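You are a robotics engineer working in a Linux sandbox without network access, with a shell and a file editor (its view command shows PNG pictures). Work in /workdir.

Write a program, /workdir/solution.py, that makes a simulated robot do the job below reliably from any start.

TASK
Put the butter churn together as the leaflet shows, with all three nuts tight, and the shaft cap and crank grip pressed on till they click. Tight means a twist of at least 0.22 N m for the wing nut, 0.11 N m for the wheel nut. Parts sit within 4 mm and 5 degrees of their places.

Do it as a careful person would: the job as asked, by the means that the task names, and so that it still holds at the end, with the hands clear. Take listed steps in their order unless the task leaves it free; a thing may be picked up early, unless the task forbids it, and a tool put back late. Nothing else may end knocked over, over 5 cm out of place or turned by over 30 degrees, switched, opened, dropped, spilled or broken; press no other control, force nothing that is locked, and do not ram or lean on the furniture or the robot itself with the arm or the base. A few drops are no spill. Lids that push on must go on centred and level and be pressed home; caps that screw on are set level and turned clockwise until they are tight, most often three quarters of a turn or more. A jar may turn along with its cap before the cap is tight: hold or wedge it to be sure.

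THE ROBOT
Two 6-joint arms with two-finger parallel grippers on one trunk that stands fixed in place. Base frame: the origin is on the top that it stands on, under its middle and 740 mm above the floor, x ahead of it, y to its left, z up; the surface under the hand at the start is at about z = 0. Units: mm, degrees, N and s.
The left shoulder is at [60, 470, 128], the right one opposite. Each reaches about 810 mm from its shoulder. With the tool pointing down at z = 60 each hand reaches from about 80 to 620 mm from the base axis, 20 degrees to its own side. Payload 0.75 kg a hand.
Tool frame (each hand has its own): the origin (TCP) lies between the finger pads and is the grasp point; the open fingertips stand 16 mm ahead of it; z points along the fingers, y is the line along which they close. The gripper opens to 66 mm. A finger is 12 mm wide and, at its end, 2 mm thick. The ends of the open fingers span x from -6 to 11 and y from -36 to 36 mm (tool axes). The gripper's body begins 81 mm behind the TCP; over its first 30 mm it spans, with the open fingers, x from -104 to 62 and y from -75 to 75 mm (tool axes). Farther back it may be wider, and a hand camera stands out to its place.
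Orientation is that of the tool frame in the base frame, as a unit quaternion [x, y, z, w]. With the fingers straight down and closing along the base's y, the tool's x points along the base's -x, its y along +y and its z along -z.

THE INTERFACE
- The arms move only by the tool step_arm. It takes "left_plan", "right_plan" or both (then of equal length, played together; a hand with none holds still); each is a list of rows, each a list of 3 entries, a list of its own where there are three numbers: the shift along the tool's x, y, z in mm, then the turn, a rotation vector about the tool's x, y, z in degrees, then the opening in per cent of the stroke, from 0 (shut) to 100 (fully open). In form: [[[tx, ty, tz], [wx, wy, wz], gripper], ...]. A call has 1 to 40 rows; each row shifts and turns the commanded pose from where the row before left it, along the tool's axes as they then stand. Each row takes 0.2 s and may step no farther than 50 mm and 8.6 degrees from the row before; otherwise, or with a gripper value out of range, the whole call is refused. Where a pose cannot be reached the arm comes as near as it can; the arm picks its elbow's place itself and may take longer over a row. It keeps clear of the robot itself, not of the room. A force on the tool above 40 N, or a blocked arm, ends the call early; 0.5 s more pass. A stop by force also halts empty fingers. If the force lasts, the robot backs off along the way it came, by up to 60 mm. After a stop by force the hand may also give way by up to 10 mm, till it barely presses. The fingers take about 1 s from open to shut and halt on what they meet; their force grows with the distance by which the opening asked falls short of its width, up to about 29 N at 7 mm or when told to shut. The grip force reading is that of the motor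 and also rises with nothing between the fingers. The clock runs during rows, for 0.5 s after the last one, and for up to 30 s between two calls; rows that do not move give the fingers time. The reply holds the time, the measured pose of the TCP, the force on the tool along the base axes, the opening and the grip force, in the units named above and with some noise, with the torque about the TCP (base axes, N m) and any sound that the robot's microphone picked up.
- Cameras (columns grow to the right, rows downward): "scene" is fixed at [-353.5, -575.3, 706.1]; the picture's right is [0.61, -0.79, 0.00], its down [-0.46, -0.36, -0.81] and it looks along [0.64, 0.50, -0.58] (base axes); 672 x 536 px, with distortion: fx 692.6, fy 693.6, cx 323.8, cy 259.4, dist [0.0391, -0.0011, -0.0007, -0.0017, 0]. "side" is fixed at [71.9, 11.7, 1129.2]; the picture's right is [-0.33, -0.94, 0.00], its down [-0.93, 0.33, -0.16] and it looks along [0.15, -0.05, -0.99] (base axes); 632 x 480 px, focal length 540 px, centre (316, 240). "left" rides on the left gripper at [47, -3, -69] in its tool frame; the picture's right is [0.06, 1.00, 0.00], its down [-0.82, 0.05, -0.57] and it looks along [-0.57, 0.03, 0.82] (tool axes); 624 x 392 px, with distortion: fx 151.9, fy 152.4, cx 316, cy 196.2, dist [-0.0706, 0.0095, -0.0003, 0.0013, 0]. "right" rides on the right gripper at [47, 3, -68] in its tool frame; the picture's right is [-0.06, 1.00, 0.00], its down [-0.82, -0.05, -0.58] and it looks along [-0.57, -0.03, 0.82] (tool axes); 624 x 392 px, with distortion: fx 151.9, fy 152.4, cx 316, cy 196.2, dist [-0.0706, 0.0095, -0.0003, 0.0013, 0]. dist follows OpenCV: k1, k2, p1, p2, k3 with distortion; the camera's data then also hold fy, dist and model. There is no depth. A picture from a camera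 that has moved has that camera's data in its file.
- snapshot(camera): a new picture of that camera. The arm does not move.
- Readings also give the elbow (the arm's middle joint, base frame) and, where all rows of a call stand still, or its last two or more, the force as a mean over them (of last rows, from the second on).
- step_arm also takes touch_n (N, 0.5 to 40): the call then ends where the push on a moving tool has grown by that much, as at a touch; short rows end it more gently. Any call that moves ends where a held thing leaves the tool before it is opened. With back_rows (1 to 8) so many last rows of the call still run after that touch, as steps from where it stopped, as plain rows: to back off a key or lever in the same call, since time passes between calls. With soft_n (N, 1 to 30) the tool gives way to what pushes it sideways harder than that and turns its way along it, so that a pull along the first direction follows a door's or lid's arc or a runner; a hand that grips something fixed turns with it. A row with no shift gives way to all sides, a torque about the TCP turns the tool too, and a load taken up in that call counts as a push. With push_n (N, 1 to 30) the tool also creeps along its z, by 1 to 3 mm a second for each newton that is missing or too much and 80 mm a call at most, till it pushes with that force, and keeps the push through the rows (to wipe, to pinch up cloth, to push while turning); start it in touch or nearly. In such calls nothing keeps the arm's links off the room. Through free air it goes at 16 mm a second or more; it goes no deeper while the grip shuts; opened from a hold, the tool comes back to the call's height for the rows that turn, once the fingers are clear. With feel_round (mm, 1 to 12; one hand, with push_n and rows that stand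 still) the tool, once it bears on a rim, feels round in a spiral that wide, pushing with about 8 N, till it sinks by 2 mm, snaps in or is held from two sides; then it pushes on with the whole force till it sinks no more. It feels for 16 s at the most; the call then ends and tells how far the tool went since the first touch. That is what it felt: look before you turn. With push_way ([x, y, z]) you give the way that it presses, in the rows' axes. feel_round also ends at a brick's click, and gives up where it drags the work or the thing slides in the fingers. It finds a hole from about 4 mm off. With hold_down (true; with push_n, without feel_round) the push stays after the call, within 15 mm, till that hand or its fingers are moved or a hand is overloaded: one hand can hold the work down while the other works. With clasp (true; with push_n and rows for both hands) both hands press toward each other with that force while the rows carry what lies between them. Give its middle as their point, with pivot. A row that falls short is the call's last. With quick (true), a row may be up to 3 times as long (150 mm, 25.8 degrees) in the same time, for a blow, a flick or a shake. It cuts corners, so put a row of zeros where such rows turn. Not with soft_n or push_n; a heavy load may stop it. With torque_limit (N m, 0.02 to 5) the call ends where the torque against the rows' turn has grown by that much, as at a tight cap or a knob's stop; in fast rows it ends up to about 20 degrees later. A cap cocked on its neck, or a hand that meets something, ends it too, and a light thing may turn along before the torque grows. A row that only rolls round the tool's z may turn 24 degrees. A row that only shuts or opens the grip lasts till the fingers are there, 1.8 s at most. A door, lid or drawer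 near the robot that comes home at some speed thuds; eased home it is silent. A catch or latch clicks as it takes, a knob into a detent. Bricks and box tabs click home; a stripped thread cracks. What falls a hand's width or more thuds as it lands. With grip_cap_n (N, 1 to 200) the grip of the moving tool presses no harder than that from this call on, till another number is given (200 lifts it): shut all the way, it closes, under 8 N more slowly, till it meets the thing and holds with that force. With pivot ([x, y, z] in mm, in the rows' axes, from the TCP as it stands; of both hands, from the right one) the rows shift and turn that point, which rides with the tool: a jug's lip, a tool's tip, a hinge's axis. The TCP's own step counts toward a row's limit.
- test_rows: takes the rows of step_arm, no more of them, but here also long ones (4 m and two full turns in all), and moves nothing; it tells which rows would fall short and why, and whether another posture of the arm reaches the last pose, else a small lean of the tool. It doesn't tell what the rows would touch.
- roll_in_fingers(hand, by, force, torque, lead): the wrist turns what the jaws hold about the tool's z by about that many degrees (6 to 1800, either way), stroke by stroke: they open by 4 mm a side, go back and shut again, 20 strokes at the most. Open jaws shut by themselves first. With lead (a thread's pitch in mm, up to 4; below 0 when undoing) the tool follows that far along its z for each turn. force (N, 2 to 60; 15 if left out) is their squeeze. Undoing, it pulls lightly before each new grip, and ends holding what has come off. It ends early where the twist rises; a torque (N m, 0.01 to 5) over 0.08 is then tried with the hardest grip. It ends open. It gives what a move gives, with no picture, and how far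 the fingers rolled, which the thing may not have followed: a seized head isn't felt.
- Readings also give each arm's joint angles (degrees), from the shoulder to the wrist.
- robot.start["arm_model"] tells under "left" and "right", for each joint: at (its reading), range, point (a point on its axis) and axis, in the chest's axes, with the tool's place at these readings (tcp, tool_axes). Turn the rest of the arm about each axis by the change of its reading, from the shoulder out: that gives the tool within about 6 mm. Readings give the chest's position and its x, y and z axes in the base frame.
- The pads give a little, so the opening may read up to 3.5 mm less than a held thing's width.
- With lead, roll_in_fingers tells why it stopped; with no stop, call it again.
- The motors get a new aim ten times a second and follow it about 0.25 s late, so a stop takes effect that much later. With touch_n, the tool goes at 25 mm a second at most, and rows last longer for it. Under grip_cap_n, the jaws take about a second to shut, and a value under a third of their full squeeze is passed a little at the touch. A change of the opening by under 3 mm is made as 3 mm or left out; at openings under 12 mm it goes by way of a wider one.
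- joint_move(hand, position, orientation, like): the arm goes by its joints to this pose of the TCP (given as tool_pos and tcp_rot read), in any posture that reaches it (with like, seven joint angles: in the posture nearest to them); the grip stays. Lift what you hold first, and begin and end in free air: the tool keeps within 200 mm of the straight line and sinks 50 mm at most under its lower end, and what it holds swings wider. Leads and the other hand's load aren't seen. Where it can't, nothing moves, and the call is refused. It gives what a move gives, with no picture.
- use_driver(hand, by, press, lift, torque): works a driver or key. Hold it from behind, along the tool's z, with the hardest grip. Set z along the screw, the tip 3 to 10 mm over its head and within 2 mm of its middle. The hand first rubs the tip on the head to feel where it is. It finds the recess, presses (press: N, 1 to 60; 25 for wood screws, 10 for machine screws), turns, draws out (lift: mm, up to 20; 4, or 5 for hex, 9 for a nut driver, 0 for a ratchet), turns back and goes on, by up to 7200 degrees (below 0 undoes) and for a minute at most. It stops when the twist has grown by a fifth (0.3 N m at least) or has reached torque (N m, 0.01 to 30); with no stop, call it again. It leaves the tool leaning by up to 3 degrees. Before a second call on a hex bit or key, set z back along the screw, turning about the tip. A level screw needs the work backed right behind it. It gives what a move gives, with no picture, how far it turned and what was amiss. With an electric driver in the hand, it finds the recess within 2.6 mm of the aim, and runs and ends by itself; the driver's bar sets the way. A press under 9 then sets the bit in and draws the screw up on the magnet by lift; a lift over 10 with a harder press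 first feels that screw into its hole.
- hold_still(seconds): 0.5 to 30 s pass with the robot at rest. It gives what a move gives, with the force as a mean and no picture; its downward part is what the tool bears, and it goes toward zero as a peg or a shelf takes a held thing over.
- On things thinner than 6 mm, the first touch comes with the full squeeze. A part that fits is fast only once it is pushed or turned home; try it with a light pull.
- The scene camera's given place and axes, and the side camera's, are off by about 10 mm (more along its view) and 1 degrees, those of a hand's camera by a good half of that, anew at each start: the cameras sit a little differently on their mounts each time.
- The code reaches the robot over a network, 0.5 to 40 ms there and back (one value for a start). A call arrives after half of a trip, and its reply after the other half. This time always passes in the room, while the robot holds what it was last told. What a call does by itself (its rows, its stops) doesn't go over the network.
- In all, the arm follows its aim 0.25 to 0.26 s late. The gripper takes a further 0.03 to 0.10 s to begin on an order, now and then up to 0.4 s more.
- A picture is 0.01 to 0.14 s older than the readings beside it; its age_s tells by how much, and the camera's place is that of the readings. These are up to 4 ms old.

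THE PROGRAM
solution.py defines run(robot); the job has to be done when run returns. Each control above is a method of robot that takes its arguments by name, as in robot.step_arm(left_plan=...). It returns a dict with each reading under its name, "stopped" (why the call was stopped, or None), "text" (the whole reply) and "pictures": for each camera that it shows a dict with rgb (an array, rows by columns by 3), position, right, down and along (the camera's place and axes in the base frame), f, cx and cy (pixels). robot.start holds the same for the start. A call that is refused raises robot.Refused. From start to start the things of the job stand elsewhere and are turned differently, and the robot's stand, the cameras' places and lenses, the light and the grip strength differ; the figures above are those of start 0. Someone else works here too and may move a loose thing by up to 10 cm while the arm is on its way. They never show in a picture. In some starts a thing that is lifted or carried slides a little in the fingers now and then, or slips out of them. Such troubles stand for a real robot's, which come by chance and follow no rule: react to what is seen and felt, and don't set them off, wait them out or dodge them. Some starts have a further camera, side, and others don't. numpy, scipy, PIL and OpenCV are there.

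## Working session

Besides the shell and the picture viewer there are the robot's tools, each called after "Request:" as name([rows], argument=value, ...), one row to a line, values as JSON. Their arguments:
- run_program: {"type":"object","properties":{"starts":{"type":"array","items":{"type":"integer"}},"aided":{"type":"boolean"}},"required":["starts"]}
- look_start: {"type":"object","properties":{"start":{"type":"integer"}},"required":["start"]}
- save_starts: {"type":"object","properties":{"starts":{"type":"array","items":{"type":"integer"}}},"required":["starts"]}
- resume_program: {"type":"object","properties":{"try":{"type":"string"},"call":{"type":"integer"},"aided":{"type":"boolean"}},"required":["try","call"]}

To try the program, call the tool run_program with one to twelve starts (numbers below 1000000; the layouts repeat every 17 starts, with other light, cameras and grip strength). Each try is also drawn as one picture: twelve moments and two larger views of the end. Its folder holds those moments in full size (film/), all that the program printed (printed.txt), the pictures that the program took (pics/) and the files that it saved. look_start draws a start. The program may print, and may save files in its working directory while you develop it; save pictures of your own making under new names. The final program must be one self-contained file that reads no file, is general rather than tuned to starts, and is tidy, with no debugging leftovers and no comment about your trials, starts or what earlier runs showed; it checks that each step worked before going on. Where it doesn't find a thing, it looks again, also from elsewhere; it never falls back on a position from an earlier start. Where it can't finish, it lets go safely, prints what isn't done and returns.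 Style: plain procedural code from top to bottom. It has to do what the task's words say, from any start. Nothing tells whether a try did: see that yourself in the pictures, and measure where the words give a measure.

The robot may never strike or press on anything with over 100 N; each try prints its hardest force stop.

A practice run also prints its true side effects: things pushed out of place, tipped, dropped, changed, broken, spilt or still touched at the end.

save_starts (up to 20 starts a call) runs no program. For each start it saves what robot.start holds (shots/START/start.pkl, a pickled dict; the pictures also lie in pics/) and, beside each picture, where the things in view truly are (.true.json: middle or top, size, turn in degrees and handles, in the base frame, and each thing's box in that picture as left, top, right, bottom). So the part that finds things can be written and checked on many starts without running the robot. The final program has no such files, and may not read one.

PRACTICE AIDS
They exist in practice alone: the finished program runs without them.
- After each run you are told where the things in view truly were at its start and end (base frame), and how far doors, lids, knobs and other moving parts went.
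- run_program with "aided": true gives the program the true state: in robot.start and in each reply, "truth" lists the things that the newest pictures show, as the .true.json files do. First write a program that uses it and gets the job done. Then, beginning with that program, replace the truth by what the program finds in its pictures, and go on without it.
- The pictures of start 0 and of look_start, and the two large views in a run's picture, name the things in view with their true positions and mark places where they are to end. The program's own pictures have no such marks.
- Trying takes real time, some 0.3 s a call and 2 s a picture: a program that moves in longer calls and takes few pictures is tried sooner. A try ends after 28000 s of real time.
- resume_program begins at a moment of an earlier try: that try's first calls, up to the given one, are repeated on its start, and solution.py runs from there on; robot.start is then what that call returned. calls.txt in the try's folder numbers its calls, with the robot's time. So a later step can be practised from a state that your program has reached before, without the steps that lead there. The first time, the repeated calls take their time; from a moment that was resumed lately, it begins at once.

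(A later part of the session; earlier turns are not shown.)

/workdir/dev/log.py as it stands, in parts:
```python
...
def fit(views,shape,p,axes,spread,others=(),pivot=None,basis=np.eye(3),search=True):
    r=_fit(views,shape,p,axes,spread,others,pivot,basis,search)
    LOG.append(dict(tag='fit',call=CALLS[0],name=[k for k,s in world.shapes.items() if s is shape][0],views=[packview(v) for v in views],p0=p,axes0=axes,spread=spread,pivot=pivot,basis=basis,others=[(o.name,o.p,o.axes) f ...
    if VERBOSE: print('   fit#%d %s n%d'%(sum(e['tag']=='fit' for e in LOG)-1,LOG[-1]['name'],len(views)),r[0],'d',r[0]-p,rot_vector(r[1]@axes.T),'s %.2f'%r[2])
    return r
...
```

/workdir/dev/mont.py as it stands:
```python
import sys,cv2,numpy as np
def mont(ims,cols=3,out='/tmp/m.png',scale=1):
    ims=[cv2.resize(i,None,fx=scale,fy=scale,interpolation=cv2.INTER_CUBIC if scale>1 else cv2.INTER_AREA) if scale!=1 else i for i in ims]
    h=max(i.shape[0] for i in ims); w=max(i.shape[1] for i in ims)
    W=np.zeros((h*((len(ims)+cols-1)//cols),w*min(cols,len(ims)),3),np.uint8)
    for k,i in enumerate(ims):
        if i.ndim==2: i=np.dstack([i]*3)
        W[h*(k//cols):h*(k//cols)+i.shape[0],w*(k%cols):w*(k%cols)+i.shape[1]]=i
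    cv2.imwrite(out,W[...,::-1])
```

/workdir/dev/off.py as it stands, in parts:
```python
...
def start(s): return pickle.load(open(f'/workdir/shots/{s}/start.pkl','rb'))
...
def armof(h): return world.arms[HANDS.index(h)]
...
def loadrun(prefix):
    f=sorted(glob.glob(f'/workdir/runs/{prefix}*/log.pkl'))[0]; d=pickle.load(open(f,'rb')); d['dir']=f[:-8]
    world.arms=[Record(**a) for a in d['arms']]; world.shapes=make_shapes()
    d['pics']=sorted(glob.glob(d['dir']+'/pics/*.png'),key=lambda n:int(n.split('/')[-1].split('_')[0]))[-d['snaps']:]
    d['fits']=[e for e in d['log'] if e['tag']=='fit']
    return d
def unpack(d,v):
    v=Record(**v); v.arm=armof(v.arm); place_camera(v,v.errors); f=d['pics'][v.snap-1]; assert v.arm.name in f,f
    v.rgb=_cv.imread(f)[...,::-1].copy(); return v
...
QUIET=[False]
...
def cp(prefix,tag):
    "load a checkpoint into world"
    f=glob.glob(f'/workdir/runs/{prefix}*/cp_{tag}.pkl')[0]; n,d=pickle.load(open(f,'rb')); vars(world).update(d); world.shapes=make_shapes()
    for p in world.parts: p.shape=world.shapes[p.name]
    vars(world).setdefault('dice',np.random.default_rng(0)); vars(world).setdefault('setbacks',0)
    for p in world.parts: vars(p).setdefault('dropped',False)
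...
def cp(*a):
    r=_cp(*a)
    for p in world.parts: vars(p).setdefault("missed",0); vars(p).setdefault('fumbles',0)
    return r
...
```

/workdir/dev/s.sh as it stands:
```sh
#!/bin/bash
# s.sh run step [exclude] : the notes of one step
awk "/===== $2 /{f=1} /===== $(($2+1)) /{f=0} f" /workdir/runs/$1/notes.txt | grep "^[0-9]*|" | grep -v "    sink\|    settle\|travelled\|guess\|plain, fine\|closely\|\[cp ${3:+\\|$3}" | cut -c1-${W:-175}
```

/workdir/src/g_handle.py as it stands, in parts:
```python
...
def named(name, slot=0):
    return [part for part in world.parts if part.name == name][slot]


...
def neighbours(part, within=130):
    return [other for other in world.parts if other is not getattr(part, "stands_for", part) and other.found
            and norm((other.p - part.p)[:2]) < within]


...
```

```bash
cd /workdir; grep -n "TROUBLE\|stop\b\|STOP" runs/059_start188/notes.txt | cut -c1-200; (W=220 dev/s.sh 059_start188 8 "in place"; W=220 dev/s.sh 059_start188 9 "in place") | grep -v "screw\|stroke" | head -70
```

```text
530:727|164 TROUBLE the fingers have not got hold of the wing nut
546:754|171 TROUBLE the fingers have not got hold of the wing nut
562:783|178 TROUBLE the fingers have not got hold of the wing nut
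682:1026|234 STOPPED left stopped in row 26 (left hand): the torque grew by the amount asked; the commanded pose is now the measured one [306.4  168.23 159.32] [-0.6  0.8  0.5]
697:1052|238 STOPPED left stopped in row 4 (left hand): the held thing left the tool; the commanded pose is now the measured one [322.75  25.26 168.39] [ 2.1 -4.   1.8]
700:1061|239 STOPPED left stopped in row 5 (left hand): the arm was blocked (hand on something outside); the commanded pose is now the measured one [305.35  13.84 166.8 ] [ 1.8 -4.2  2.3]
722:1093|241 STOPPED left stopped in row 19 (left hand): the torque grew by the amount asked; the commanded pose is now the measured one [322.69  27.76 160.41] [ 1.1 -1.8  0.4]
930:1362|300 STOPPED right stopped in row 4 (right hand): the held thing left the tool; the commanded pose is now the measured one [ 380.69 -231.07   80.2 ] [-1.1 -1.9 -0.7]
932:1362|300 TROUBLE the wheel has slipped out of the fingers
1011:1476|327 TROUBLE the wheel does not sit in its place
1188:1753|374 STOPPED left stopped in row 3 (left hand): the force on the tool passed its limit at 42 N (the readings are from after the stop); the commanded pose is now the measured one [377.19  79.7
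541|133 ===== 8 the wing nut clock 902 cpu 75
546|135 examine wing nut 2 [ 402.98 -118.73    7.8 ] [ 0.87 -0.49  0.  ] 60.62 0.67 <at(408,-129) z0.0 y61.0 t90; at(503,-363) z0.0 y-71.0 t90>
546|135 shift wing nut right -39 7 [ 402.98 -118.73    7.8 ] -> [240.   -60.     0.66] [-0.08  0.03  1.  ]
549|136 hover wing nut right -39 0.68
556|137 at grasp [-1.66  0.51 -1.08] 0.69
557|137 shut 34.7 36
558|138 hold wing nut [0.11 0.42 0.17] [-1.19  0.02  1.46] 0.69
560|139 stations 89.46 [ 277.37 -122.4    89.46] [ 277.37 -122.4    89.46]
562|140 hold wing nut [-0.85  0.94 -0.2 ] [-1.98 -0.2   2.59] 0.68
571|140 set down [ 0.93 -0.91 -0.56] [-1.9 -3.7 10.9]
575|141 rests [239.53 -61.95   0.  ] 0.69 <at(236,-64) z0.0 y-117.0 t0; at(503,-363) z0.0 y-71.0 t90>
580|143 examine wing nut 2 [239.03 -61.12   0.  ] [0. 0. 1.] -116.32 0.63 <at(236,-64) z0.0 y-117.0 t0; at(503,-363) z0.0 y-71.0 t90>
584|144 hover wing nut left 0 0.63
592|145 at grasp [-2.41  1.11  1.54] 0.66
597|145 shut 14.8 15.6
598|146 hold wing nut [-0.35  0.89 -0.01] [ 0.04 -0.02 -0.22] 0.57
607|148 gauge [-1.22 -0.59  5.  ] miss [0.3  0.42 1.38] <rel(72,1) z160.0 y89.0 t0; at(503,-363) z0.0 y-71.0 t90>
615|148 entered [-0.96 -0.53 -4.72] [ 5.1 -6.7  7. ]
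615|148 down [-0.96 -0.53  7.28] [ 5.1 -6.7  7. ]
619|148 pull test 0.21 [ -5.1   7.3 -13.2]
625|149   off [-3.54  1.89 -1.19] [0.82 0.35 0.  ] 1.59
627|149 afresh 14.8 -33.2 [ 3.25  1.01 21.62] 0.65 [323.69  29.57 144.97] <rel(72,-1) z145.0 y153.0 t0; at(503,-363) z0.0 y-71.0 t90>
633|150   off [-2.56  3.92  1.89] [ 0.02  0.03 -0.  ] 0.51
638|150 afresh 14.8 -31.7 [ 4.82  1.04 20.75] 0.63 [323.71  29.6  144.33] <rel(72,-1) z145.0 y-29.0 t0; at(503,-363) z0.0 y-71.0 t90>
644|151   off [-4.82  2.85  1.53] [ 0.14  0.07 -0.  ] -0.08
646|151 afresh 14.8 -30.8 [ 4.31  1.23 21.82] 0.61 [323.85  29.67 143.7 ] <rel(72,-1) z144.0 y150.0 t0; at(503,-363) z0.0 y-71.0 t90>
652|152   off [-4.    2.59  1.78] [-0.18  0.04 -0.  ] -0.26
654|152 afresh 14.8 -30.9 [ 5.19  1.18 19.12] 0.62 [323.67  29.71 143.07] <rel(72,-1) z144.0 y-30.0 t0; at(503,-363) z0.0 y-71.0 t90>
660|153   off [-3.47  2.96 -0.28] [ 0.2   0.11 -0.01] 0.85
665|153 afresh 14.8 -32.2 [ 3.18  1.25 20.73] 0.62 [323.87  29.82 142.44] <rel(72,-1) z143.0 y151.0 t0; at(503,-363) z0.0 y-71.0 t90>
671|154   off [-3.91  2.02 -0.09] [-0.24 -0.34 -0.  ] -0.51
673|154 afresh 14.8 -30.1 [ 3.84  1.02 22.  ] 0.63 [323.63  29.48 141.81] <rel(72,-1) z142.0 y-31.0 t0; at(503,-363) z0.0 y-71.0 t90>
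679|155   off [-1.18  2.95  1.64] [-0.04  0.04 -0.01] 0.25
684|155 afresh 14.8 -31.1 [ 3.4   0.93 17.05] 0.64 [323.59  29.53 141.18] <rel(72,-1) z142.0 y150.0 t0; at(503,-363) z0.0 y-71.0 t90>
690|156   off [-3.2   2.83 -2.63] [ 0.19 -0.03 -0.01] -2.18
692|156 afresh 14.8 -29.4 [ 3.19  1.16 20.57] 0.64 [323.78  29.5  140.54] <rel(72,-1) z141.0 y-31.0 t0; at(503,-363) z0.0 y-71.0 t90>
698|157   off [-1.92  3.4   1.58] [-0.11  0.03 -0.  ] 1.17
700|157 afresh 14.8 -31.5 [ 3.15  0.94 20.7 ] 0.63 [323.67  29.53 139.91] <rel(72,-1) z140.0 y151.0 t0; at(503,-363) z0.0 y-71.0 t90>
710|160 churn lid 3 [-0.31  0.11  0.  ] -0.58 0.66
710|160 shaft [-0.51  0.34 17.  ] [0. 0. 1.] -17.07 0.53 <rel(-1,0) z17.0 y-107.0 t0>
710|160 seated? wing nut home [ 0.83 -0.45  0.86] 0.62 high [ 0.7  -0.46  0.97] 0.62 tilt 0.4 <rel(72,-1) z140.0 y-9.0 t0; at(503,-363) z0.0 y-71.0 t90>
710|160 ===== 9 the wing nut clock 1232 cpu 88
715|162 examine wing nut 2 [ 519.94 -352.2     7.81] [-0.94 -0.34 -0.  ] -69.93 0.68 <rel(72,-1) z140.0 y-9.0 t0; at(503,-363) z0.0 y-71.0 t90>
715|162 shift wing nut right -39 -7 [ 519.94 -352.2     7.81] -> [240.   -60.     0.68] [-0.09  0.02  1.  ]
718|163 hover wing nut right -39 0.61
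724|164 at grasp [-1.05  2.41  0.1 ] 0.63
725|164 shut 9.0 36
727|164 TROUBLE the fingers have not got hold of the wing nut
734|167 churn lid 3 [-0.59  0.03  0.  ] 0.5 0.70
734|167 shaft [-0.51  0.34 17.  ] [0. 0. 1.] -15.55 0.43 <rel(-1,0) z17.0 y-107.0 t0>
739|169 examine wing nut 2 [ 527.74 -361.16    7.69] [-0.76 -0.65  0.02] -50.03 0.58 <rel(72,-1) z140.0 y-9.0 t0; at(514,-375) z-6.0 y-52.0 t90>
739|169 shift wing nut right -39 0 [ 527.74 -361.16    7.69] -> [240.   -60.     0.52] [-0.06  0.03  1.  ]
742|170 hover wing nut right -39 0.66
751|171 at grasp [-0.18  0.69 -2.01] 0.66
752|171 shut 9.0 36
754|171 TROUBLE the fingers have not got hold of the wing nut
763|174 churn lid 3 [ 0.33 -0.32  0.  ] 0.13 0.70
763|174 shaft [-0.51  0.34 17.  ] [0. 0. 1.] -18.62 0.43 <rel(-1,0) z17.0 y-107.0 t0>
768|176 examine wing nut 2 [ 538.57 -366.16    7.95] [-0.52 -0.85 -0.03] -30.94 0.57 <rel(72,-1) z140.0 y-9.0 t0; at(527,-382) z-6.0 y-30.0 t90>
768|176 shift wing nut right -39 0 [ 538.57 -366.16    7.95] -> [240.   -60.     0.86] [-0.1   0.05  0.99]
771|177 hover wing nut right -39 0.73
780|178 at grasp [ 0.4  -0.48 -2.31] 0.68
781|178 shut 9.0 36
783|178 TROUBLE the fingers have not got hold of the wing nut
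790|181 churn lid 3 [-0.11 -0.44  0.  ] -0.47 0.70
790|181 shaft [-0.51  0.34 17.  ] [0. 0. 1.] -18.53 0.48 <rel(-1,0) z17.0 y-107.0 t0>
853|210 examine wing nut 2 [ 547.01 -367.22    7.74] [-0.08 -1.    0.01] -4.95 0.53 <rel(72,-1) z140.0 y-9.0 t0; at(541,-384) z-6.0 y-7.0 t90>
853|210 shift wing nut right -39 0 [ 547.01 -367.22    7.74] -> [240.   -60.     0.59] [-0.07  0.03  1.  ]
857|211 hover wing nut right -39 0.64
867|212 at grasp [-0.2  -1.72 -1.2 ] 0.65
```

```bash
cd /workdir; W=190 dev/s.sh 059_start184 5 "in place\|twist" | sed -n '38,80p'; W=190 dev/s.sh 059_start184 7 "in place\|twist" | head -40; for r in runs/059* runs/057*; do awk '/===== 4 /{f=1} /===== 8 /{f=0} f' $r/notes.txt | grep " shaft \[" | awk '{for(i=1;i<=NF;i++) if($i ~ /^<rel/) printf "%s/%s ", $(i-1), $NF}' | sed 's/>//g'; echo " ${r: -3}"; done
```

```text
630|138 gauge [-0.5  -1.09  5.  ] miss [ 0.09 -0.09 -0.53] <rel(-5,4) z185.0 y155.0 t1; rel(0,2) z47.0 y-115.0 t0>
645|138 entered [-2.74 -1.29  0.41] [ 2.  -3.6  5.2]
647|138 TROUBLE the paddle does not go on
649|139 put back paddle [100. 180.   0.]
657|140 set down [-1.08 -0.51 -0.33] [ 0.2  3.9 18. ]
661|141 rests [ 98.56 179.24   0.  ] 0.61 <at(98,181) z0.0 y141.0 t0; rel(0,2) z47.0 y-115.0 t0>
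667|144 churn base 3 [-0.1   0.13  0.  ] 0.01 0.41
667|144 shaft [-0.64 -1.72 17.  ] [-0.    0.01  1.  ] -24.81 0.39 <rel(-0,1) z17.0 y-116.0 t0>
671|146 examine paddle 2 [ 98.47 179.08   0.  ] [0. 0. 1.] -39.5 0.36 <at(100,256) z0.0 y144.0 t0; rel(0,2) z47.0 y-115.0 t0>
674|147 hover paddle left 0 0.01
674|147 TROUBLE the paddle is not where it was
681|150 churn base 3 [-0.26  0.1   0.  ] 0.05 0.44
681|150 shaft [-0.82 -1.35 17.  ] [-0.  0.  1.] -24.91 0.31 <rel(-0,1) z17.0 y-116.0 t0>
685|152 examine paddle 2 [100.61 181.91   0.  ] [0. 0. 1.] -38.97 0.02 <at(100,256) z0.0 y144.0 t0; rel(0,2) z47.0 y-115.0 t0>
703|160 examine paddle 2 [100.58 253.72   0.  ] [0. 0. 1.] 53.91 0.66 <at(100,256) z0.0 y144.0 t0; rel(0,2) z47.0 y-115.0 t0>
706|161 hover paddle left 0 0.65
711|162 at grasp [ 1.29  0.09 -0.36] 0.63
712|162 shut 29.6 30.5
713|163 hold paddle [ 0.32  0.92 -0.01] [ 0.03 -0.1   0.03] 0.58
722|165 gauge [0. 0. 5.] miss [-0.39 -0.11 -0.45] <rel(-1,3) z181.0 y155.0 t0; rel(0,2) z47.0 y-115.0 t0>
724|165 entered [-0.91  0.   -5.75] [ 6.3 -8.5  1.9]
742|165 down [-1.74  0.59 14.66] [ 0.6 -0.8  2.8]
751|168 churn base 3 [ 0.   -0.08  0.  ] -0.04 0.45
751|168 shaft [-0.85 -1.2  17.  ] [-0.  0.  1.] -25.2 0.42 <rel(-0,1) z17.0 y-116.0 t0>
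751|168 seated? paddle home [-0.07  0.06  0.03] 0.54 high [-0.06 -0.13  0.06] 0.54 tilt 0.7 <rel(-0,1) z77.0 y155.0 t0; rel(-0,1) z47.0 y-115.0 t0>
794|178 ===== 7 the lid clock 1290 cpu 77
799|180 examine lid 2 [ 173.77 -142.54    0.  ] [0. 0. 1.] 87.12 0.74 <at(170,-141) z0.0 y87.0 t0>
804|181 hover lid left -15 0.70
819|182 at grasp [  5.05   0.33 -16.24] 0.72
821|182 TROUBLE the fingers do not get round the lid
827|185 churn base 3 [-0.13 -0.2   0.  ] -0.09 0.45
827|185 shaft [-0.65 -1.19 17.  ] [0. 0. 1.] -24.52 0.35 <rel(-0,1) z17.0 y-117.0 t0>
832|187 examine lid 2 [ 173.79 -142.28    0.  ] [0. 0. 1.] 87.08 0.76 <at(170,-141) z0.0 y87.0 t0>
836|188 hover lid left -15 0.71
849|189 at grasp [ 2.7  -0.71  1.17] 0.71
854|189 shut 21.7 24
855|190 hold lid [0.52 0.92 0.03] [ 0.09 -0.11 -0.47] 0.71
857|191 hold lid [0.54 0.06 0.06] [ 1.91  0.33 -6.17] 0.7
863|192 hold lid [-0.12  0.03 -0.03] [ 0.03  0.01 -0.08] 0.58
864|192 gauge [0. 0. 5.] miss [ 0.22  0.19 -1.86] <rel(-1,-2) z182.0 y-63.0 t1>
868|192 entered [  0.65  -0.34 -13.87] [  7.  -10.5   1.9]
872|193 hold lid [ 0.05 -0.    0.02] [ 0.02  0.   -0.06] 0.6
873|193 gauge [0. 0. 5.] miss [-0.19 -0.06 -1.97] <rel(-1,-3) z156.0 y-63.0 t0>
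879|193 entered [  0.25  -0.32 -13.68] [ 6.  -9.5 -0.3]
887|193 down [1.18 0.28 0.65] [ 1.6  0.2 -3.8]
896|196 churn base 3 [-0.24 -0.05  0.  ] 0.02 0.50
896|196 shaft [-0.58 -0.95 17.  ] [0.   0.01 1.  ] -24.56 0.27 <rel(0,0) z17.0 y-115.0 t0>
896|196 seated? lid home [0.04 0.16 0.88] 0.59 high [-0.01  0.17  0.95] 0.58 tilt 0.3 <rel(0,-4) z125.0 y-62.0 t0>
0.20/t0 0.26/t0 0.34/t0 0.29/t0  178
0.19/t0 0.42/t0 0.38/t0 0.27/t0  179
0.23/t0 0.39/t0 0.38/t0 0.16/t1 0.25/t1 0.16/t1 0.16/t1 0.41/t3 0.30/t0  180
0.25/t0 0.48/t0 0.44/t0 0.38/t1  181
0.31/t0 0.46/t0 0.42/t0 0.45/t0 0.38/t0 0.40/t0 0.41/t0 0.43/t0 0.37/t0  182
0.20/t0 0.37/t0 0.39/t0 0.36/t1  183
0.19/t0 0.18/t3 0.20/t3 0.16/t3 0.12/t3 0.39/t0 0.31/t0 0.42/t0 0.34/t0 0.35/t0 0.27/t0  184
0.23/t0 0.49/t0 0.48/t0 0.30/t1  185
0.26/t0 0.43/t0 0.39/t0 0.42/t0  186
0.23/t0 0.42/t0 0.39/t0 0.32/t1  187
0.27/t0 0.48/t0 0.49/t0 0.43/t0  188
0.20/t0 0.40/t0 0.37/t0 0.29/t1  190
0.28/t0 0.48/t0 0.48/t0 0.32/t1  152
0.19/t0 0.39/t0 0.34/t0 0.27/t0  153
0.19/t0 0.34/t0 0.34/t0 0.18/t0  154
0.19/t0 0.43/t0 0.39/t0 0.35/t0  156
0.24/t0 0.48/t0 0.44/t0 0.27/t0  157
0.19/t0 0.43/t0 0.41/t0 0.32/t0  158
0.21/t0 0.32/t0 0.31/t0 0.30/t0  159
0.18/t0 0.36/t0 0.34/t0 0.38/t0 0.32/t0 0.31/t0  160
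0.18/t0 0.32/t0 0.37/t0 0.25/t0  161
0.19/t0 0.44/t0 0.42/t0 0.27/t0  162
0.22/t0 0.40/t0 0.39/t0 0.32/t0 0.33/t1  163
0.22/t0 0.49/t0 0.44/t0 0.43/t1  164
```

```bash
cd /workdir; cat dev/pv.py | head -30; sed -n 1,181p src/e_fit.py
```

```text
import sys,glob,cv2,json
sys.path.insert(0,'/workdir/dev')
from mont import mont
run=sys.argv[1]; a,b=int(sys.argv[2]),int(sys.argv[3]); sc=float(sys.argv[4]) if len(sys.argv)>4 else 0.75; st=int(sys.argv[5]) if len(sys.argv)>5 else 1
P=sorted(glob.glob('/workdir/runs/%s/pics/*.png'%run),key=lambda n:int(n.split('/')[-1].split('_')[0]))
n=sum('snapshot' in l for l in open('/workdir/runs/%s/calls.txt'%run)); P=P[-n:]
ims=[]
for k in range(a,b+1,st):
    im=cv2.imread(P[k-1])[...,::-1].copy(); cv2.putText(im,str(k),(5,20),0,.7,(255,255,0),2); ims.append(im)
    j=json.load(open(P[k-1][:-3]+'json')); print(k,P[k-1].split('/')[-1],[round(x) for x in j['position']])
mont(ims,3,'/tmp/m.png',sc)
# ---------------------------------------------------------------- fitting shapes to the edges in pictures

RAY_STEPS = np.r_[0.8, 1.6, 2.5, 4:30:2, 30:130:5, 130:210:11]


def edge_maps(view):
    """The products of the picture's colour slopes, in units of its noise."""
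    if not hasattr(view, "slopes"):
        image = blur(np.sqrt(view.rgb.astype(np.float32) + 3), 0.8)
        grey = image.mean(2, keepdims=True)
        image = grey + 1.6 * (image - grey)
        du, dv = cv2.Scharr(image, cv2.CV_32F, 1, 0), cv2.Scharr(image, cv2.CV_32F, 0, 1)
        slopes = np.dstack([(du * du).sum(2), (du * dv).sum(2), (dv * dv).sum(2)])
        noise = np.percentile(slopes[..., 0] + slopes[..., 2], 35)
        view.slopes = slopes / np.float32(max(noise, 3.0))
    return view.slopes


def unseen(view, points, solids):
    """Which points are off the picture, or behind the fingers or some solids (shape, place, axes)."""
    pixels = project(view, points)
    hidden = (pixels < 3).any(1) | (pixels > np.array(view.rgb.shape[1::-1]) - 4).any(1)
    way = view.eye - points
    length = norm(way)[:, None]
    marks = (points[:, None] + (way / length)[:, None] * np.minimum(RAY_STEPS, length)[..., None]).reshape(-1, 3)
    for shape, p, axes in solids:
        if not shape.clear:
            hidden |= inside(shape, (marks - p) @ axes).reshape(len(points), -1).any(1)
    by_the_hand = view.eye - (way / length)[:, None] * np.minimum(np.arange(16, 110, 3), length)[..., None]
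    x, y, z = np.moveaxis((by_the_hand - view.p) @ view.axes, 2, 0)
    back, out = 16 - z, abs(y) - view.opening / 2
    return hidden | ((back > -1.5) & (abs(x - PAD) < 6.5 + 0.25 * back) & (out > -0.7) & (out < 4.5 + 0.27 * back)).any(1)


def seen_edges(view, shape, p, axes, others=()):
    """Points and directions, in the part's axes, of the edges that this view should show."""
    eye = (view.eye - p) @ axes
    points, ways = [shape.edges[:, :3]], [shape.edges[:, 3:]]
    middle, radius, slope = shape.flanks[:, :3], shape.flanks[:, 3], shape.flanks[:, 4]
    to_eye = eye - middle
    cosine = (radius + slope * to_eye[:, 2]) / np.maximum(norm(to_eye[:, :2]), 1e-6)
    shows = abs(cosine) < 0.9
    for side in (1, -1):
        a = np.arctan2(to_eye[shows, 1], to_eye[shows, 0]) + side * np.arccos(cosine[shows])
        out = np.c_[np.cos(a), np.sin(a), 0 * a]
        points.append(middle[shows] + out * radius[shows, None])
        ways.append(UP + out * slope[shows, None])
    points, ways = np.vstack(points), np.vstack(ways)
    solids = [(shape, p, axes)] + [(part.shape, part.p, part.axes) for part in others]
    shown = ~unseen(view, points @ axes.T + p, solids)
    return points[shown], ways[shown]


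def edge_tracks(views, shape, p, axes, others, pivot, basis):
    """For each view: pixels and normals of the edges, and how the pixels move with the part's six freedoms."""
    tracks = []
    for view in views:
        points, ways = seen_edges(view, shape, p, axes, others)
        points, ways = points @ axes.T + p, ways @ axes.T
        pixels = project(view, points)
        tangent = project(view, points + 0.1 * ways) - pixels
        scale = 0.1 * view.matrix[0, 0] / norm(points - view.eye)
        long = norm(tangent) > 0.3 * scale
        points, pixels, tangent = points[long], pixels[long], tangent[long] / norm(tangent[long])[:, None]
        shifts = [0.1 * b for b in basis.T] + [np.cross(0.1 * DEG * b, points - pivot) for b in basis.T]
        motion = np.stack([project(view, points + s) - pixels for s in shifts], 2) / 0.1
        if len(points):
            tracks.append((edge_maps(view), pixels, tangent[:, ::-1] * [1, -1], motion))
    return tracks


def across_edges(slopes, pixels, normals):
    """Squared slope across and along the edges, at pixels (..., edge, 2)."""
    s = sample(slopes, pixels)
    u, v = normals.T
    across = s[..., 0] * u * u + 2 * s[..., 1] * u * v + s[..., 2] * v * v
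    return np.maximum(across, 0), np.maximum(s[..., 0] + s[..., 2] - across, 0)


def edge_support(tracks, steps):
    """How well the pictures bear out the edges, from 0 to about 1, after each of these steps."""
    total, count = 0, 0
    for slopes, pixels, normals, motion in tracks:
        some = np.s_[::max(len(pixels) * len(steps) // 400000, 1)]
        shifted = pixels[some] + np.einsum("nuk,hk->hnu", motion[some], steps)
        across, along = across_edges(slopes, shifted, normals[some])
        support = (across - along) / (across + along + 6) * (0.6 + 0.4 * across / (across + 150))
        total, count = total + support.mean(1) * len(pixels), count + len(pixels)
    return total / max(count, 1) + np.zeros(len(steps))


def edge_misfits(tracks, reach):
    """Distance to the picture's edge along each normal, its weight, and how it changes with the six freedoms."""
    offsets = np.arange(-reach - 1, reach + 1.1, 0.5)
    misfits, weights, changes = [], [], []
    for slopes, pixels, normals, motion in tracks:
        across, along = across_edges(slopes, pixels + offsets[:, None, None] * normals, normals)
        strength = np.sqrt(across)
        peaks = (strength[2:-2] >= strength[1:-3]) & (strength[2:-2] > strength[3:-1]) & (across[2:-2] > along[2:-2])
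        merit = peaks * np.sqrt(strength[2:-2]) * np.exp(-0.5 * (offsets[2:-2, None] / (0.6 * reach)) ** 2)
        best, each = merit.argmax(0) + 2, np.arange(len(pixels))
        three = [strength[best + d, each] for d in (-2, 0, 2)]
        misfits.append(offsets[best] + np.clip(peak_offset(three), -0.5, 0.5))
        weights.append((merit.max(0) > 0) * three[1] ** 2 / (three[1] ** 2 + 12))
        changes.append(np.einsum("nu,nuk->nk", normals, motion))
    return np.concatenate(misfits), np.concatenate(weights), np.vstack(changes)


def fit(views, shape, p, axes, spread, others=(), pivot=None, basis=np.eye(3), search=True):
    """Fits a shape to the views, starting from a pose that is known to within spread (3 mm, 3 degrees along basis).

    Gives place, axes and the edges' support."""
    spread, total = np.array(spread, float), np.zeros(6)
    pivot = p if pivot is None else pivot
    widest = 3 + spread[3:].argmax()
    if spread[widest] > 10:
        angles = np.linspace(-1, 1, 2 * int(spread[widest] / 14 + 0.5) + 1)
        turns = [rot(a * spread[widest] * basis[:, widest - 3]) for a in angles]
        spread[widest] = 6
        fits = [fit(views, shape, pivot + turn @ (p - pivot), turn @ axes, spread, others, pivot, basis) for turn in turns]
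        shown = np.array([sum(len(seen_edges(view, shape, *fitted[:2], others)[0]) for view in views) for fitted in fits])
        trust = np.minimum(shown / (0.7 * shown.max() + 1), 1)  # a pose that hides most edges is easily borne out
        return fits[int(np.argmax(trust * [support for _, _, support in fits] - 0.02 * angles ** 2))]
    free = spread > 0
    dice = np.random.default_rng(0)
    for stage in ((1.0, 0.25) if search else ()) + (None,) * 5:
        tracks = edge_tracks(views, shape, p, axes, others, pivot, basis)
        if sum(len(track[1]) for track in tracks) < 12:
            return p, axes, 0.0
        if stage:
            steps = dice.uniform(-1.5, 1.5, (1500, 6)) * spread * stage
            for shrink in (0.25, 0.1, 0):
                merit = edge_support(tracks, steps) - 0.01 * (((total + steps)[:, free] / spread[free]) ** 2).sum(1)
                best = steps[np.argsort(-merit)[:10]]
                steps = np.vstack([best, np.repeat(best, 30, 0) + dice.normal(0, shrink * stage, (300, 6)) * spread])
            step = best[0]
        else:
            misfit, weight, change = edge_misfits(tracks, 2)
            step = np.zeros(6)
            for _ in range(3):
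                w = weight / (1 + ((misfit - change @ step) / 0.5) ** 2) / 1.5 ** 2
                a = change[:, free]
                step[free] = np.linalg.solve(a.T @ (a * w[:, None]) + np.diag(spread[free] ** -2),
                                             a.T @ (w * misfit) - total[free] / spread[free] ** 2)
        total += step
        turn = rot(basis @ step[3:])
        p, axes, pivot = pivot + turn @ (p - pivot) + basis @ step[:3], turn @ axes, pivot + basis @ step[:3]
    return p, axes, float(edge_support(tracks, step[None])[0])


def crispness(views, part):
    """The mean strength of the pictures' edges along those of a fitted part."""
    tracks = edge_tracks(views, part.shape, part.p, part.axes, (), part.p, np.eye(3))
    return np.sqrt(np.concatenate([across_edges(*track[:3])[0] for track in tracks] + [[0]])).mean()


def evidence(view, shape, p, axes, support):
    """How many edge points of a fitted shape a view bears out."""
    return support * len(seen_edges(view, shape, p, axes)[0])


def edges_near(view, pixels, normals):
    return edge_misfits([(edge_maps(view), pixels, normals, np.zeros((len(pixels), 2, 6)))], 2)[:2]


def clear_edges(view, part):
    """Pixels and normals of those of a part's edges that a view shows clearly."""
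    for _, pixels, normals, _ in edge_tracks([view], part.shape, part.p, part.axes, (), part.p, np.eye(3)):
        misfit, weight = edges_near(view, pixels, normals)
        clear = (weight > 0.7) & (abs(misfit) < 1)
        return (pixels + misfit[:, None] * normals)[clear], normals[clear]
    return np.zeros((0, 2)), np.zeros((0, 2))


def share_in_place(view, pixels, normals):
    """The share of some edges that a view still shows where they were, in the direction in which it is least."""
    if len(pixels) < 12:
        return 0.0
    misfit, weight = edges_near(view, pixels, normals)
    pull = (normals @ circle(1)[:48:4].T) ** 4
    return ((((weight > 0.4) & (abs(misfit) < 0.7)) @ pull + 0.5) / (pull.sum(0) + 1)).min()
```

```bash
cd /workdir; cat > dev/t112.py <<'E'
exec(open('/workdir/dev/off.py').read())
import re
QUIET[0]=True
for run in sys.argv[1:]:
    d=loadrun(run); N=open(d['dir']+'/notes.txt').read()
    for m in re.finditer(r'^(\d+)\|\d+ shaft \[(.*?)\] \[(.*?)\] (\S+) (\S+) <(.*)>',N,re.M):
        call=int(m[1]); es=[e for e in d['fits'] if e['call']==call and e['name']=='shaft']
        if not es: continue
        step=int(re.findall(r'===== (\d+) ',N[:m.start()])[-1])
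        if step>7: continue
        e=es[0]; V=[unpack(d,v) for v in e['views']]; cp(run,'s%d'%step)
        for v in V: v.arm=armof(v.arm.name)
        shaft=named('shaft'); p,A,s=e['out']; base=named('base')
        out=''
        for sp in (1.2,2.2):
            p2,A2,s2=fit(V,shaft.shape,p,A,[0.7,0.7,0,sp,sp,2],neighbours(shaft))
            out+=' | %s %.2f'%(((p2+79*A2[:,2]-base.p)@base.axes)[:2].round(1),s2)
        print(run[-3:],call,step,m[6],((p+79*A[:,2]-base.p)@base.axes)[:2].round(1),'%.2f'%s,out,flush=True)
E
python3 dev/t112.py 059_start184 059_start178 059_start181 & python3 dev/t112.py 059_start180 059_start185 057_start154 > /tmp/b.txt; wait; cat /tmp/b.txt; python3 dev/pv.py 059_start188 163 171 0.62 | tail -1
```

```text
184 410 4 rel(-1,2) z17.0 y-117.0 t0 [-1.6  0.8] 0.15  | [-1.5  0.8] 0.13 | [-1.5  0.8] 0.13
184 468 5 rel(2,4) z17.0 y-116.0 t3 [-1.9  2.6] 0.18  | [0.4 2.7] 0.15 | [2.5 2.6] 0.22
184 474 5 rel(2,4) z17.0 y-116.0 t3 [-0.   0.7] 0.20  | [2.6 2.7] 0.26 | [2.6 2.6] 0.26
184 480 5 rel(2,4) z17.0 y-116.0 t3 [-3.   1.5] 0.16  | [-3.4  1.7] 0.13 | [2.1 2.7] 0.23
184 486 5 rel(2,4) z17.0 y-116.0 t3 [-3.4  2. ] 0.12  | [-3.6  2.1] 0.08 | [2.  2.8] 0.26
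184 667 5 rel(-0,1) z17.0 y-116.0 t0 [-0.3  1.3] 0.39  | [-0.1  1.2] 0.40 | [-0.1  1.2] 0.40
184 681 5 rel(-0,1) z17.0 y-116.0 t0 [-0.   1.4] 0.31  | [0.  1.4] 0.31 | [0.  1.4] 0.31
184 751 5 rel(-0,1) z17.0 y-116.0 t0 [0.  1.4] 0.42  | [0.  1.2] 0.32 | [0.1 1.1] 0.32
184 794 6 rel(-0,1) z17.0 y-117.0 t0 [-0.9  0.7] 0.34  | [-0.9  0.7] 0.32 | [-0.9  0.7] 0.32
184 827 7 rel(-0,1) z17.0 y-117.0 t0 [-0.7  1.1] 0.35  | [-0.7  1. ] 0.35 | [-0.7  1. ] 0.35
184 896 7 rel(0,0) z17.0 y-115.0 t0 [0.1 0.7] 0.27  | [0.1 0.7] 0.07 | [0.1 0.7] 0.07
178 450 4 rel(-1,0) z17.0 y-104.0 t0 [ 0.8 -1.1] 0.17  | [ 0.7 -0.8] 0.24 | [ 0.8 -0.8] 0.24
178 522 5 rel(-1,0) z17.0 y-104.0 t0 [ 0.5 -0.7] 0.26  | [ 0.4 -0.7] 0.25 | [ 0.4 -0.6] 0.25
178 561 6 rel(0,0) z17.0 y-104.0 t0 [0.3 0.3] 0.34  | [0.3 0.3] 0.32 | [0.3 0.3] 0.32
178 636 7 rel(0,0) z17.0 y-104.0 t0 [-0.2 -0.6] 0.29  | [-0.2 -0.6] 0.07 | [-0.2 -0.6] 0.07
181 361 4 rel(1,-1) z17.0 y-103.0 t0 [-0.6  0.8] 0.19  | [-0.6  0.6] 0.16 | [-0.6  0.6] 0.16
181 415 5 rel(1,-1) z17.0 y-104.0 t0 [-0.1  1.2] 0.48  | [-0.1  1. ] 0.37 | [-0.1  1. ] 0.37
181 454 6 rel(1,-1) z17.0 y-103.0 t0 [-1.   0.8] 0.44  | [-1.   0.7] 0.41 | [-0.9  0.7] 0.41
181 555 7 rel(0,0) z17.0 y-104.0 t1 [0.4 0.6] 0.38  | [0.4 0.7] 0.12 | [0.4 0.7] 0.12
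180 306 4 rel(2,1) z17.0 y-119.0 t0 [-1.  -1.1] 0.19  | [-1.  -1.1] 0.18 | [-1.  -1.1] 0.18
180 358 5 rel(2,1) z17.0 y-119.0 t0 [-1.4 -0.6] 0.39  | [-1.5 -0.7] 0.25 | [-1.5 -0.7] 0.26
180 397 6 rel(2,1) z17.0 y-119.0 t0 [-1.3 -0.3] 0.38  | [-1.3 -0.3] 0.36 | [-1.3 -0.3] 0.36
180 482 7 rel(1,1) z17.0 y-120.0 t1 [ 0.7 -1.1] 0.16  | [ 0.7 -1.1] -0.00 | [ 0.7 -1.1] -0.00
180 488 7 rel(1,1) z17.0 y-120.0 t1 [ 0.3 -0.6] 0.25  | [ 0.3 -0.6] 0.05 | [ 0.3 -0.6] 0.05
180 494 7 rel(1,1) z17.0 y-120.0 t1 [ 0.9 -0.8] 0.16  | [ 0.9 -0.8] -0.01 | [ 0.9 -0.8] -0.01
180 501 7 rel(1,1) z17.0 y-120.0 t1 [ 0.9 -1. ] 0.16  | [ 0.9 -1. ] -0.01 | [ 0.9 -1. ] -0.01
180 538 7 rel(2,-3) z17.0 y-120.0 t3 [-0.2  3.1] 0.41  | [-0.3  3. ] 0.40 | [-0.3  3. ] 0.40
180 605 7 rel(1,-0) z17.0 y-120.0 t0 [-0.2  0.3] 0.30  | [-0.2  0.3] 0.10 | [-0.2  0.3] 0.10
185 260 4 rel(0,2) z17.0 y-142.0 t0 [-1.2 -1.5] 0.20  | [-1.2 -1.7] 0.22 | [-1.2 -1.7] 0.22
185 315 5 rel(0,2) z17.0 y-142.0 t0 [-0.9 -0.8] 0.49  | [-0.9 -0.9] 0.40 | [-0.9 -0.9] 0.40
185 352 6 rel(0,2) z17.0 y-142.0 t0 [-0.6 -1.1] 0.48  | [-0.7 -1.2] 0.46 | [-0.7 -1.2] 0.46
185 420 7 rel(0,1) z17.0 y-147.0 t1 [-0.4  0.5] 0.30  | [-0.3  0.5] 0.08 | [-0.3  0.5] 0.08
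154 455 4 rel(0,0) z17.0 y-121.0 t0 [-0.8 -0.1] 0.17  | [-0.8 -0.1] 0.16 | [-0.8 -0.1] 0.16
154 512 5 rel(0,0) z17.0 y-121.0 t0 [-1.1 -0.1] 0.34  | [-1.2 -0.2] 0.24 | [-1.2 -0.2] 0.24
154 552 6 rel(1,-0) z17.0 y-121.0 t0 [-1.1  0.4] 0.34  | [-1.1  0.5] 0.33 | [-1.1  0.5] 0.33
154 622 7 rel(-0,-1) z17.0 y-122.0 t0 [-0.3  0.8] 0.18  | [-0.3  0.8] 0.03 | [-0.3  0.8] 0.03
171 807_right.png [512, -395, 96]
```

View /tmp/m.png

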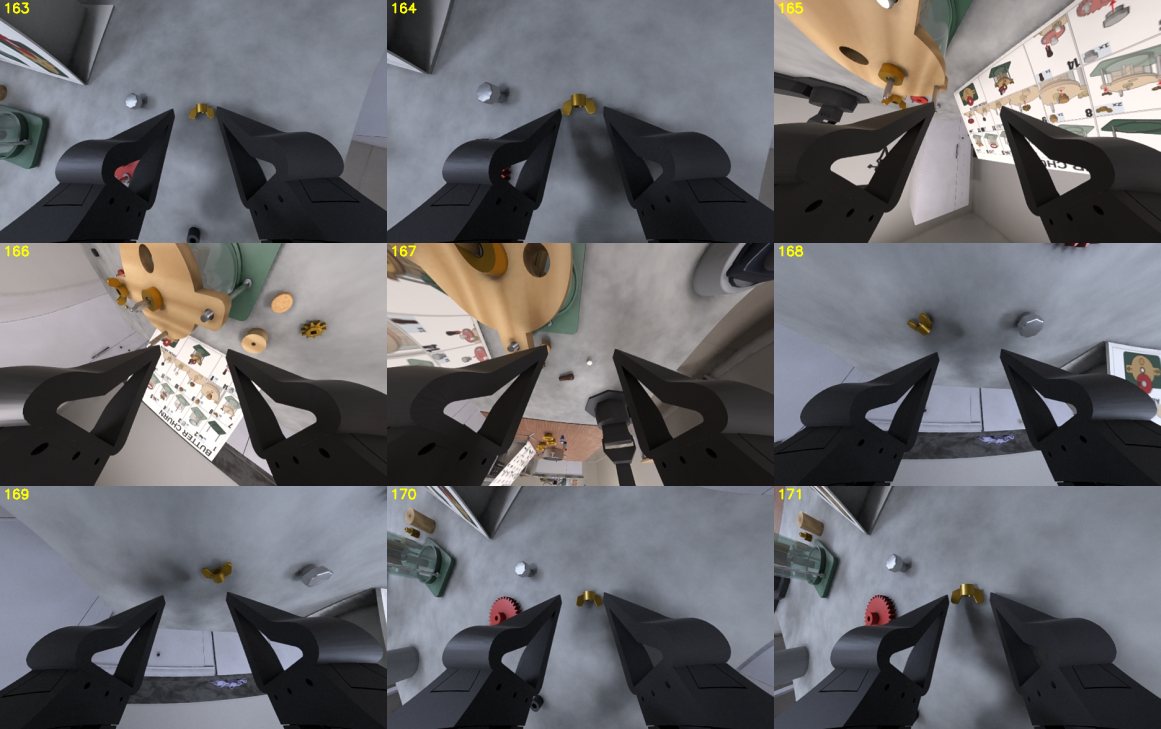

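```bash
cd /workdir; for r in 186 181 179 183 187; do echo "--- $r"; grep -B4 "TROUBLE the wing" runs/059_start$r/notes.txt | grep -v "sink\|settle\|travelled\|^--" | cut -c1-185; done
```

```text
--- 186
524|129 hold wing nut [-1.98 -1.33 -0.84] [-1.82 -0.02  4.7 ] 0.52
526|130 in place wing nut 0.96 118 <rel(372,133) z26.0 y-55.0 t90; at(403,-563) z0.0 y107.0 t90>
526|130 stations 79.03 [ 259.19 -355.2    79.03] [ 259.19 -355.2    79.03]
528|131 in place wing nut 0.61 118 <rel(184,-64) z28.0 y-174.0 t90; at(403,-563) z0.0 y107.0 t90>
528|131 TROUBLE the wing nut has slid in the fingers
564|142 hold wing nut [-1.23 -1.21 -0.17] [ 0.04 -0.01  2.  ] 0.36
566|143 in place wing nut 0.67 59 <rel(185,-19) z25.0 y20.0 t92; at(403,-563) z0.0 y107.0 t90>
569|144 in place wing nut 0.28 59 <rel(182,-109) z28.0 y-179.0 t91; at(403,-563) z0.0 y107.0 t90>
569|144 hold wing nut [-1.7  -0.49  0.34] [-0.11 -0.33  4.57] 0.57
569|144 TROUBLE the wing nut has slid in the fingers
608|155 hold wing nut [-1.43 -1.52 -0.18] [-0.01 -0.01  3.14] 0.43
610|156 in place wing nut 0.68 75 <rel(188,-25) z25.0 y-2.0 t91; at(403,-563) z0.0 y107.0 t90>
613|157 in place wing nut 0.21 75 <rel(359,148) z27.0 y135.0 t90; at(403,-563) z0.0 y107.0 t90>
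613|157 hold wing nut [-1.93 -0.91  0.11] [-0.07 -0.28  5.51] 0.57
613|157 TROUBLE the wing nut has slid in the fingers
649|167 shut 34.8 36
650|168 hold wing nut [-1.99 -1.39 -0.25] [-0.17 -0.05  4.88] 0.52
652|169 in place wing nut 0.74 106 <rel(401,152) z26.0 y-110.0 t90; at(403,-563) z0.0 y107.0 t90>
654|170 in place wing nut 0.63 106 <rel(189,-52) z28.0 y91.0 t90; at(403,-563) z0.0 y107.0 t90>
654|170 TROUBLE the wing nut has slid in the fingers
721|189 hold wing nut [-0.13  0.2  -0.11] [-1.12  0.01  1.65] 0.55
723|190 in place wing nut 0.91 138 <rel(361,147) z23.0 y152.0 t90; at(403,-563) z0.0 y107.0 t90>
724|190 STOPPED right stopped in row 5 (right hand): the held thing left the tool; the commanded pose is now the measured one [ 305.13 -493.03   71.33] [-0.6  0.5  0.5]
724|190 SLIP wing nut 0.0 [ 305.13 -493.03   71.33] base [ 312.56 -107.59    0.  ] <rel(361,147) z23.0 y152.0 t90; at(403,-563) z0.0 y107.0 t90>
724|190 TROUBLE the wing nut has slipped out of the fingers
768|208 hold wing nut [0.47 0.4  0.23] [-0.8  -0.02  2.34] 0.58
770|209 in place wing nut 0.93 139 <rel(370,185) z23.0 y89.0 t123; at(403,-563) z0.0 y107.0 t90>
771|209 STOPPED right stopped in row 5 (right hand): the held thing left the tool; the commanded pose is now the measured one [ 345.39 -470.51   72.06] [-1.9 -0.2 -0.6]
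771|209 SLIP wing nut 0.0 [ 345.39 -470.51   72.06] base [ 312.12 -107.79    0.  ] <rel(370,185) z23.0 y89.0 t123; at(403,-563) z0.0 y107.0 t90>
771|209 TROUBLE the wing nut has slipped out of the fingers
--- 181
571|147 hold wing nut [1.24 0.71 0.48] [-0.09 -0.01  0.29] 0.69
573|148 in place wing nut 0.96 164 <rel(119,-373) z29.0 y-57.0 t90; at(663,-372) z0.0 y134.0 t90>
574|148 STOPPED right stopped in row 7 (right hand): the held thing left the tool; the commanded pose is now the measured one [ 133.91 -190.05   59.74] [-0.9  2.5 -0.4]
574|148 SLIP wing nut 0.0 [ 133.91 -190.05   59.74] base [328.12 117.5    0.  ] <rel(119,-373) z29.0 y-57.0 t90; at(663,-372) z0.0 y134.0 t90>
574|148 TROUBLE the wing nut has slipped out of the fingers
657|173 shut 34.8 36
658|174 hold wing nut [-0.26  1.18 -0.07] [ 0.22 -0.03 -0.38] 0.67
659|174 STOPPED left stopped in row 8 (left hand): the held thing left the tool; the commanded pose is now the measured one [53.05 97.58 45.01] [-0.2  1.1 -0.6]
659|174 SLIP wing nut 0.0 [53.05 97.58 45.01] base [328.04 118.03   0.  ] <at(50,101) z-6.0 y-103.0 t90; at(663,-372) z0.0 y134.0 t90>
659|174 TROUBLE the wing nut has slipped out of the fingers
712|194 in place wing nut 0.13 124 <rel(71,2) z157.0 y75.0 t0; at(663,-372) z0.0 y134.0 t90>
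712|194   near, far 52.11 61.26 0.29 0.35 0.6
712|194   near, far 52.11 82.86 0.29 0.42 0.6
712|194 hold wing nut [0.41 2.41 0.08] [-12.58   5.04  10.11] 0.42
713|194 TROUBLE the wing nut has slid in the fingers
--- 179
201|67 hold wing nut [-0.27  2.35  0.02] [1.47 0.02 5.09] 0.51
203|68 in place wing nut 0.88 98 <rel(145,116) z21.0 y117.0 t91; at(511,-425) z0.0 y8.0 t90>
203|68 stations 78.36 [325.06 -46.08  78.36] [325.06 -46.08  78.36]
205|69 in place wing nut 0.79 98 <rel(9,-187) z31.0 y177.0 t90; at(511,-425) z0.0 y8.0 t90>
205|69 TROUBLE the wing nut has slid in the fingers
--- 183
665|136 hold wing nut [-0.31 -0.75 -0.17] [ 3.27  0.01 -4.06] 0.61
667|137 in place wing nut 0.89 134 <rel(72,-0) z140.0 y158.0 t0; rel(314,326) z26.0 y-6.0 t90>
667|137 stations 85.47 [ 129.65 -111.61   85.47] [ 129.65 -111.61   85.47]
669|138 in place wing nut 0.68 134 <rel(72,-0) z140.0 y158.0 t0; rel(192,-37) z26.0 y18.0 t8>
669|138 TROUBLE the wing nut has slid in the fingers
--- 187
782|166 shut 34.6 36
783|167 hold wing nut [0.56 2.83 0.51] [-3.27  0.02  4.09] 0.68
785|168 in place wing nut 0.92 123 <rel(72,-0) z140.0 y-4.0 t0; rel(368,-309) z28.0 y123.0 t90>
787|169 in place wing nut 0.76 123 <rel(72,-0) z140.0 y-4.0 t0; rel(70,-175) z26.0 y42.0 t8>
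787|169 TROUBLE the wing nut has slid in the fingers
```

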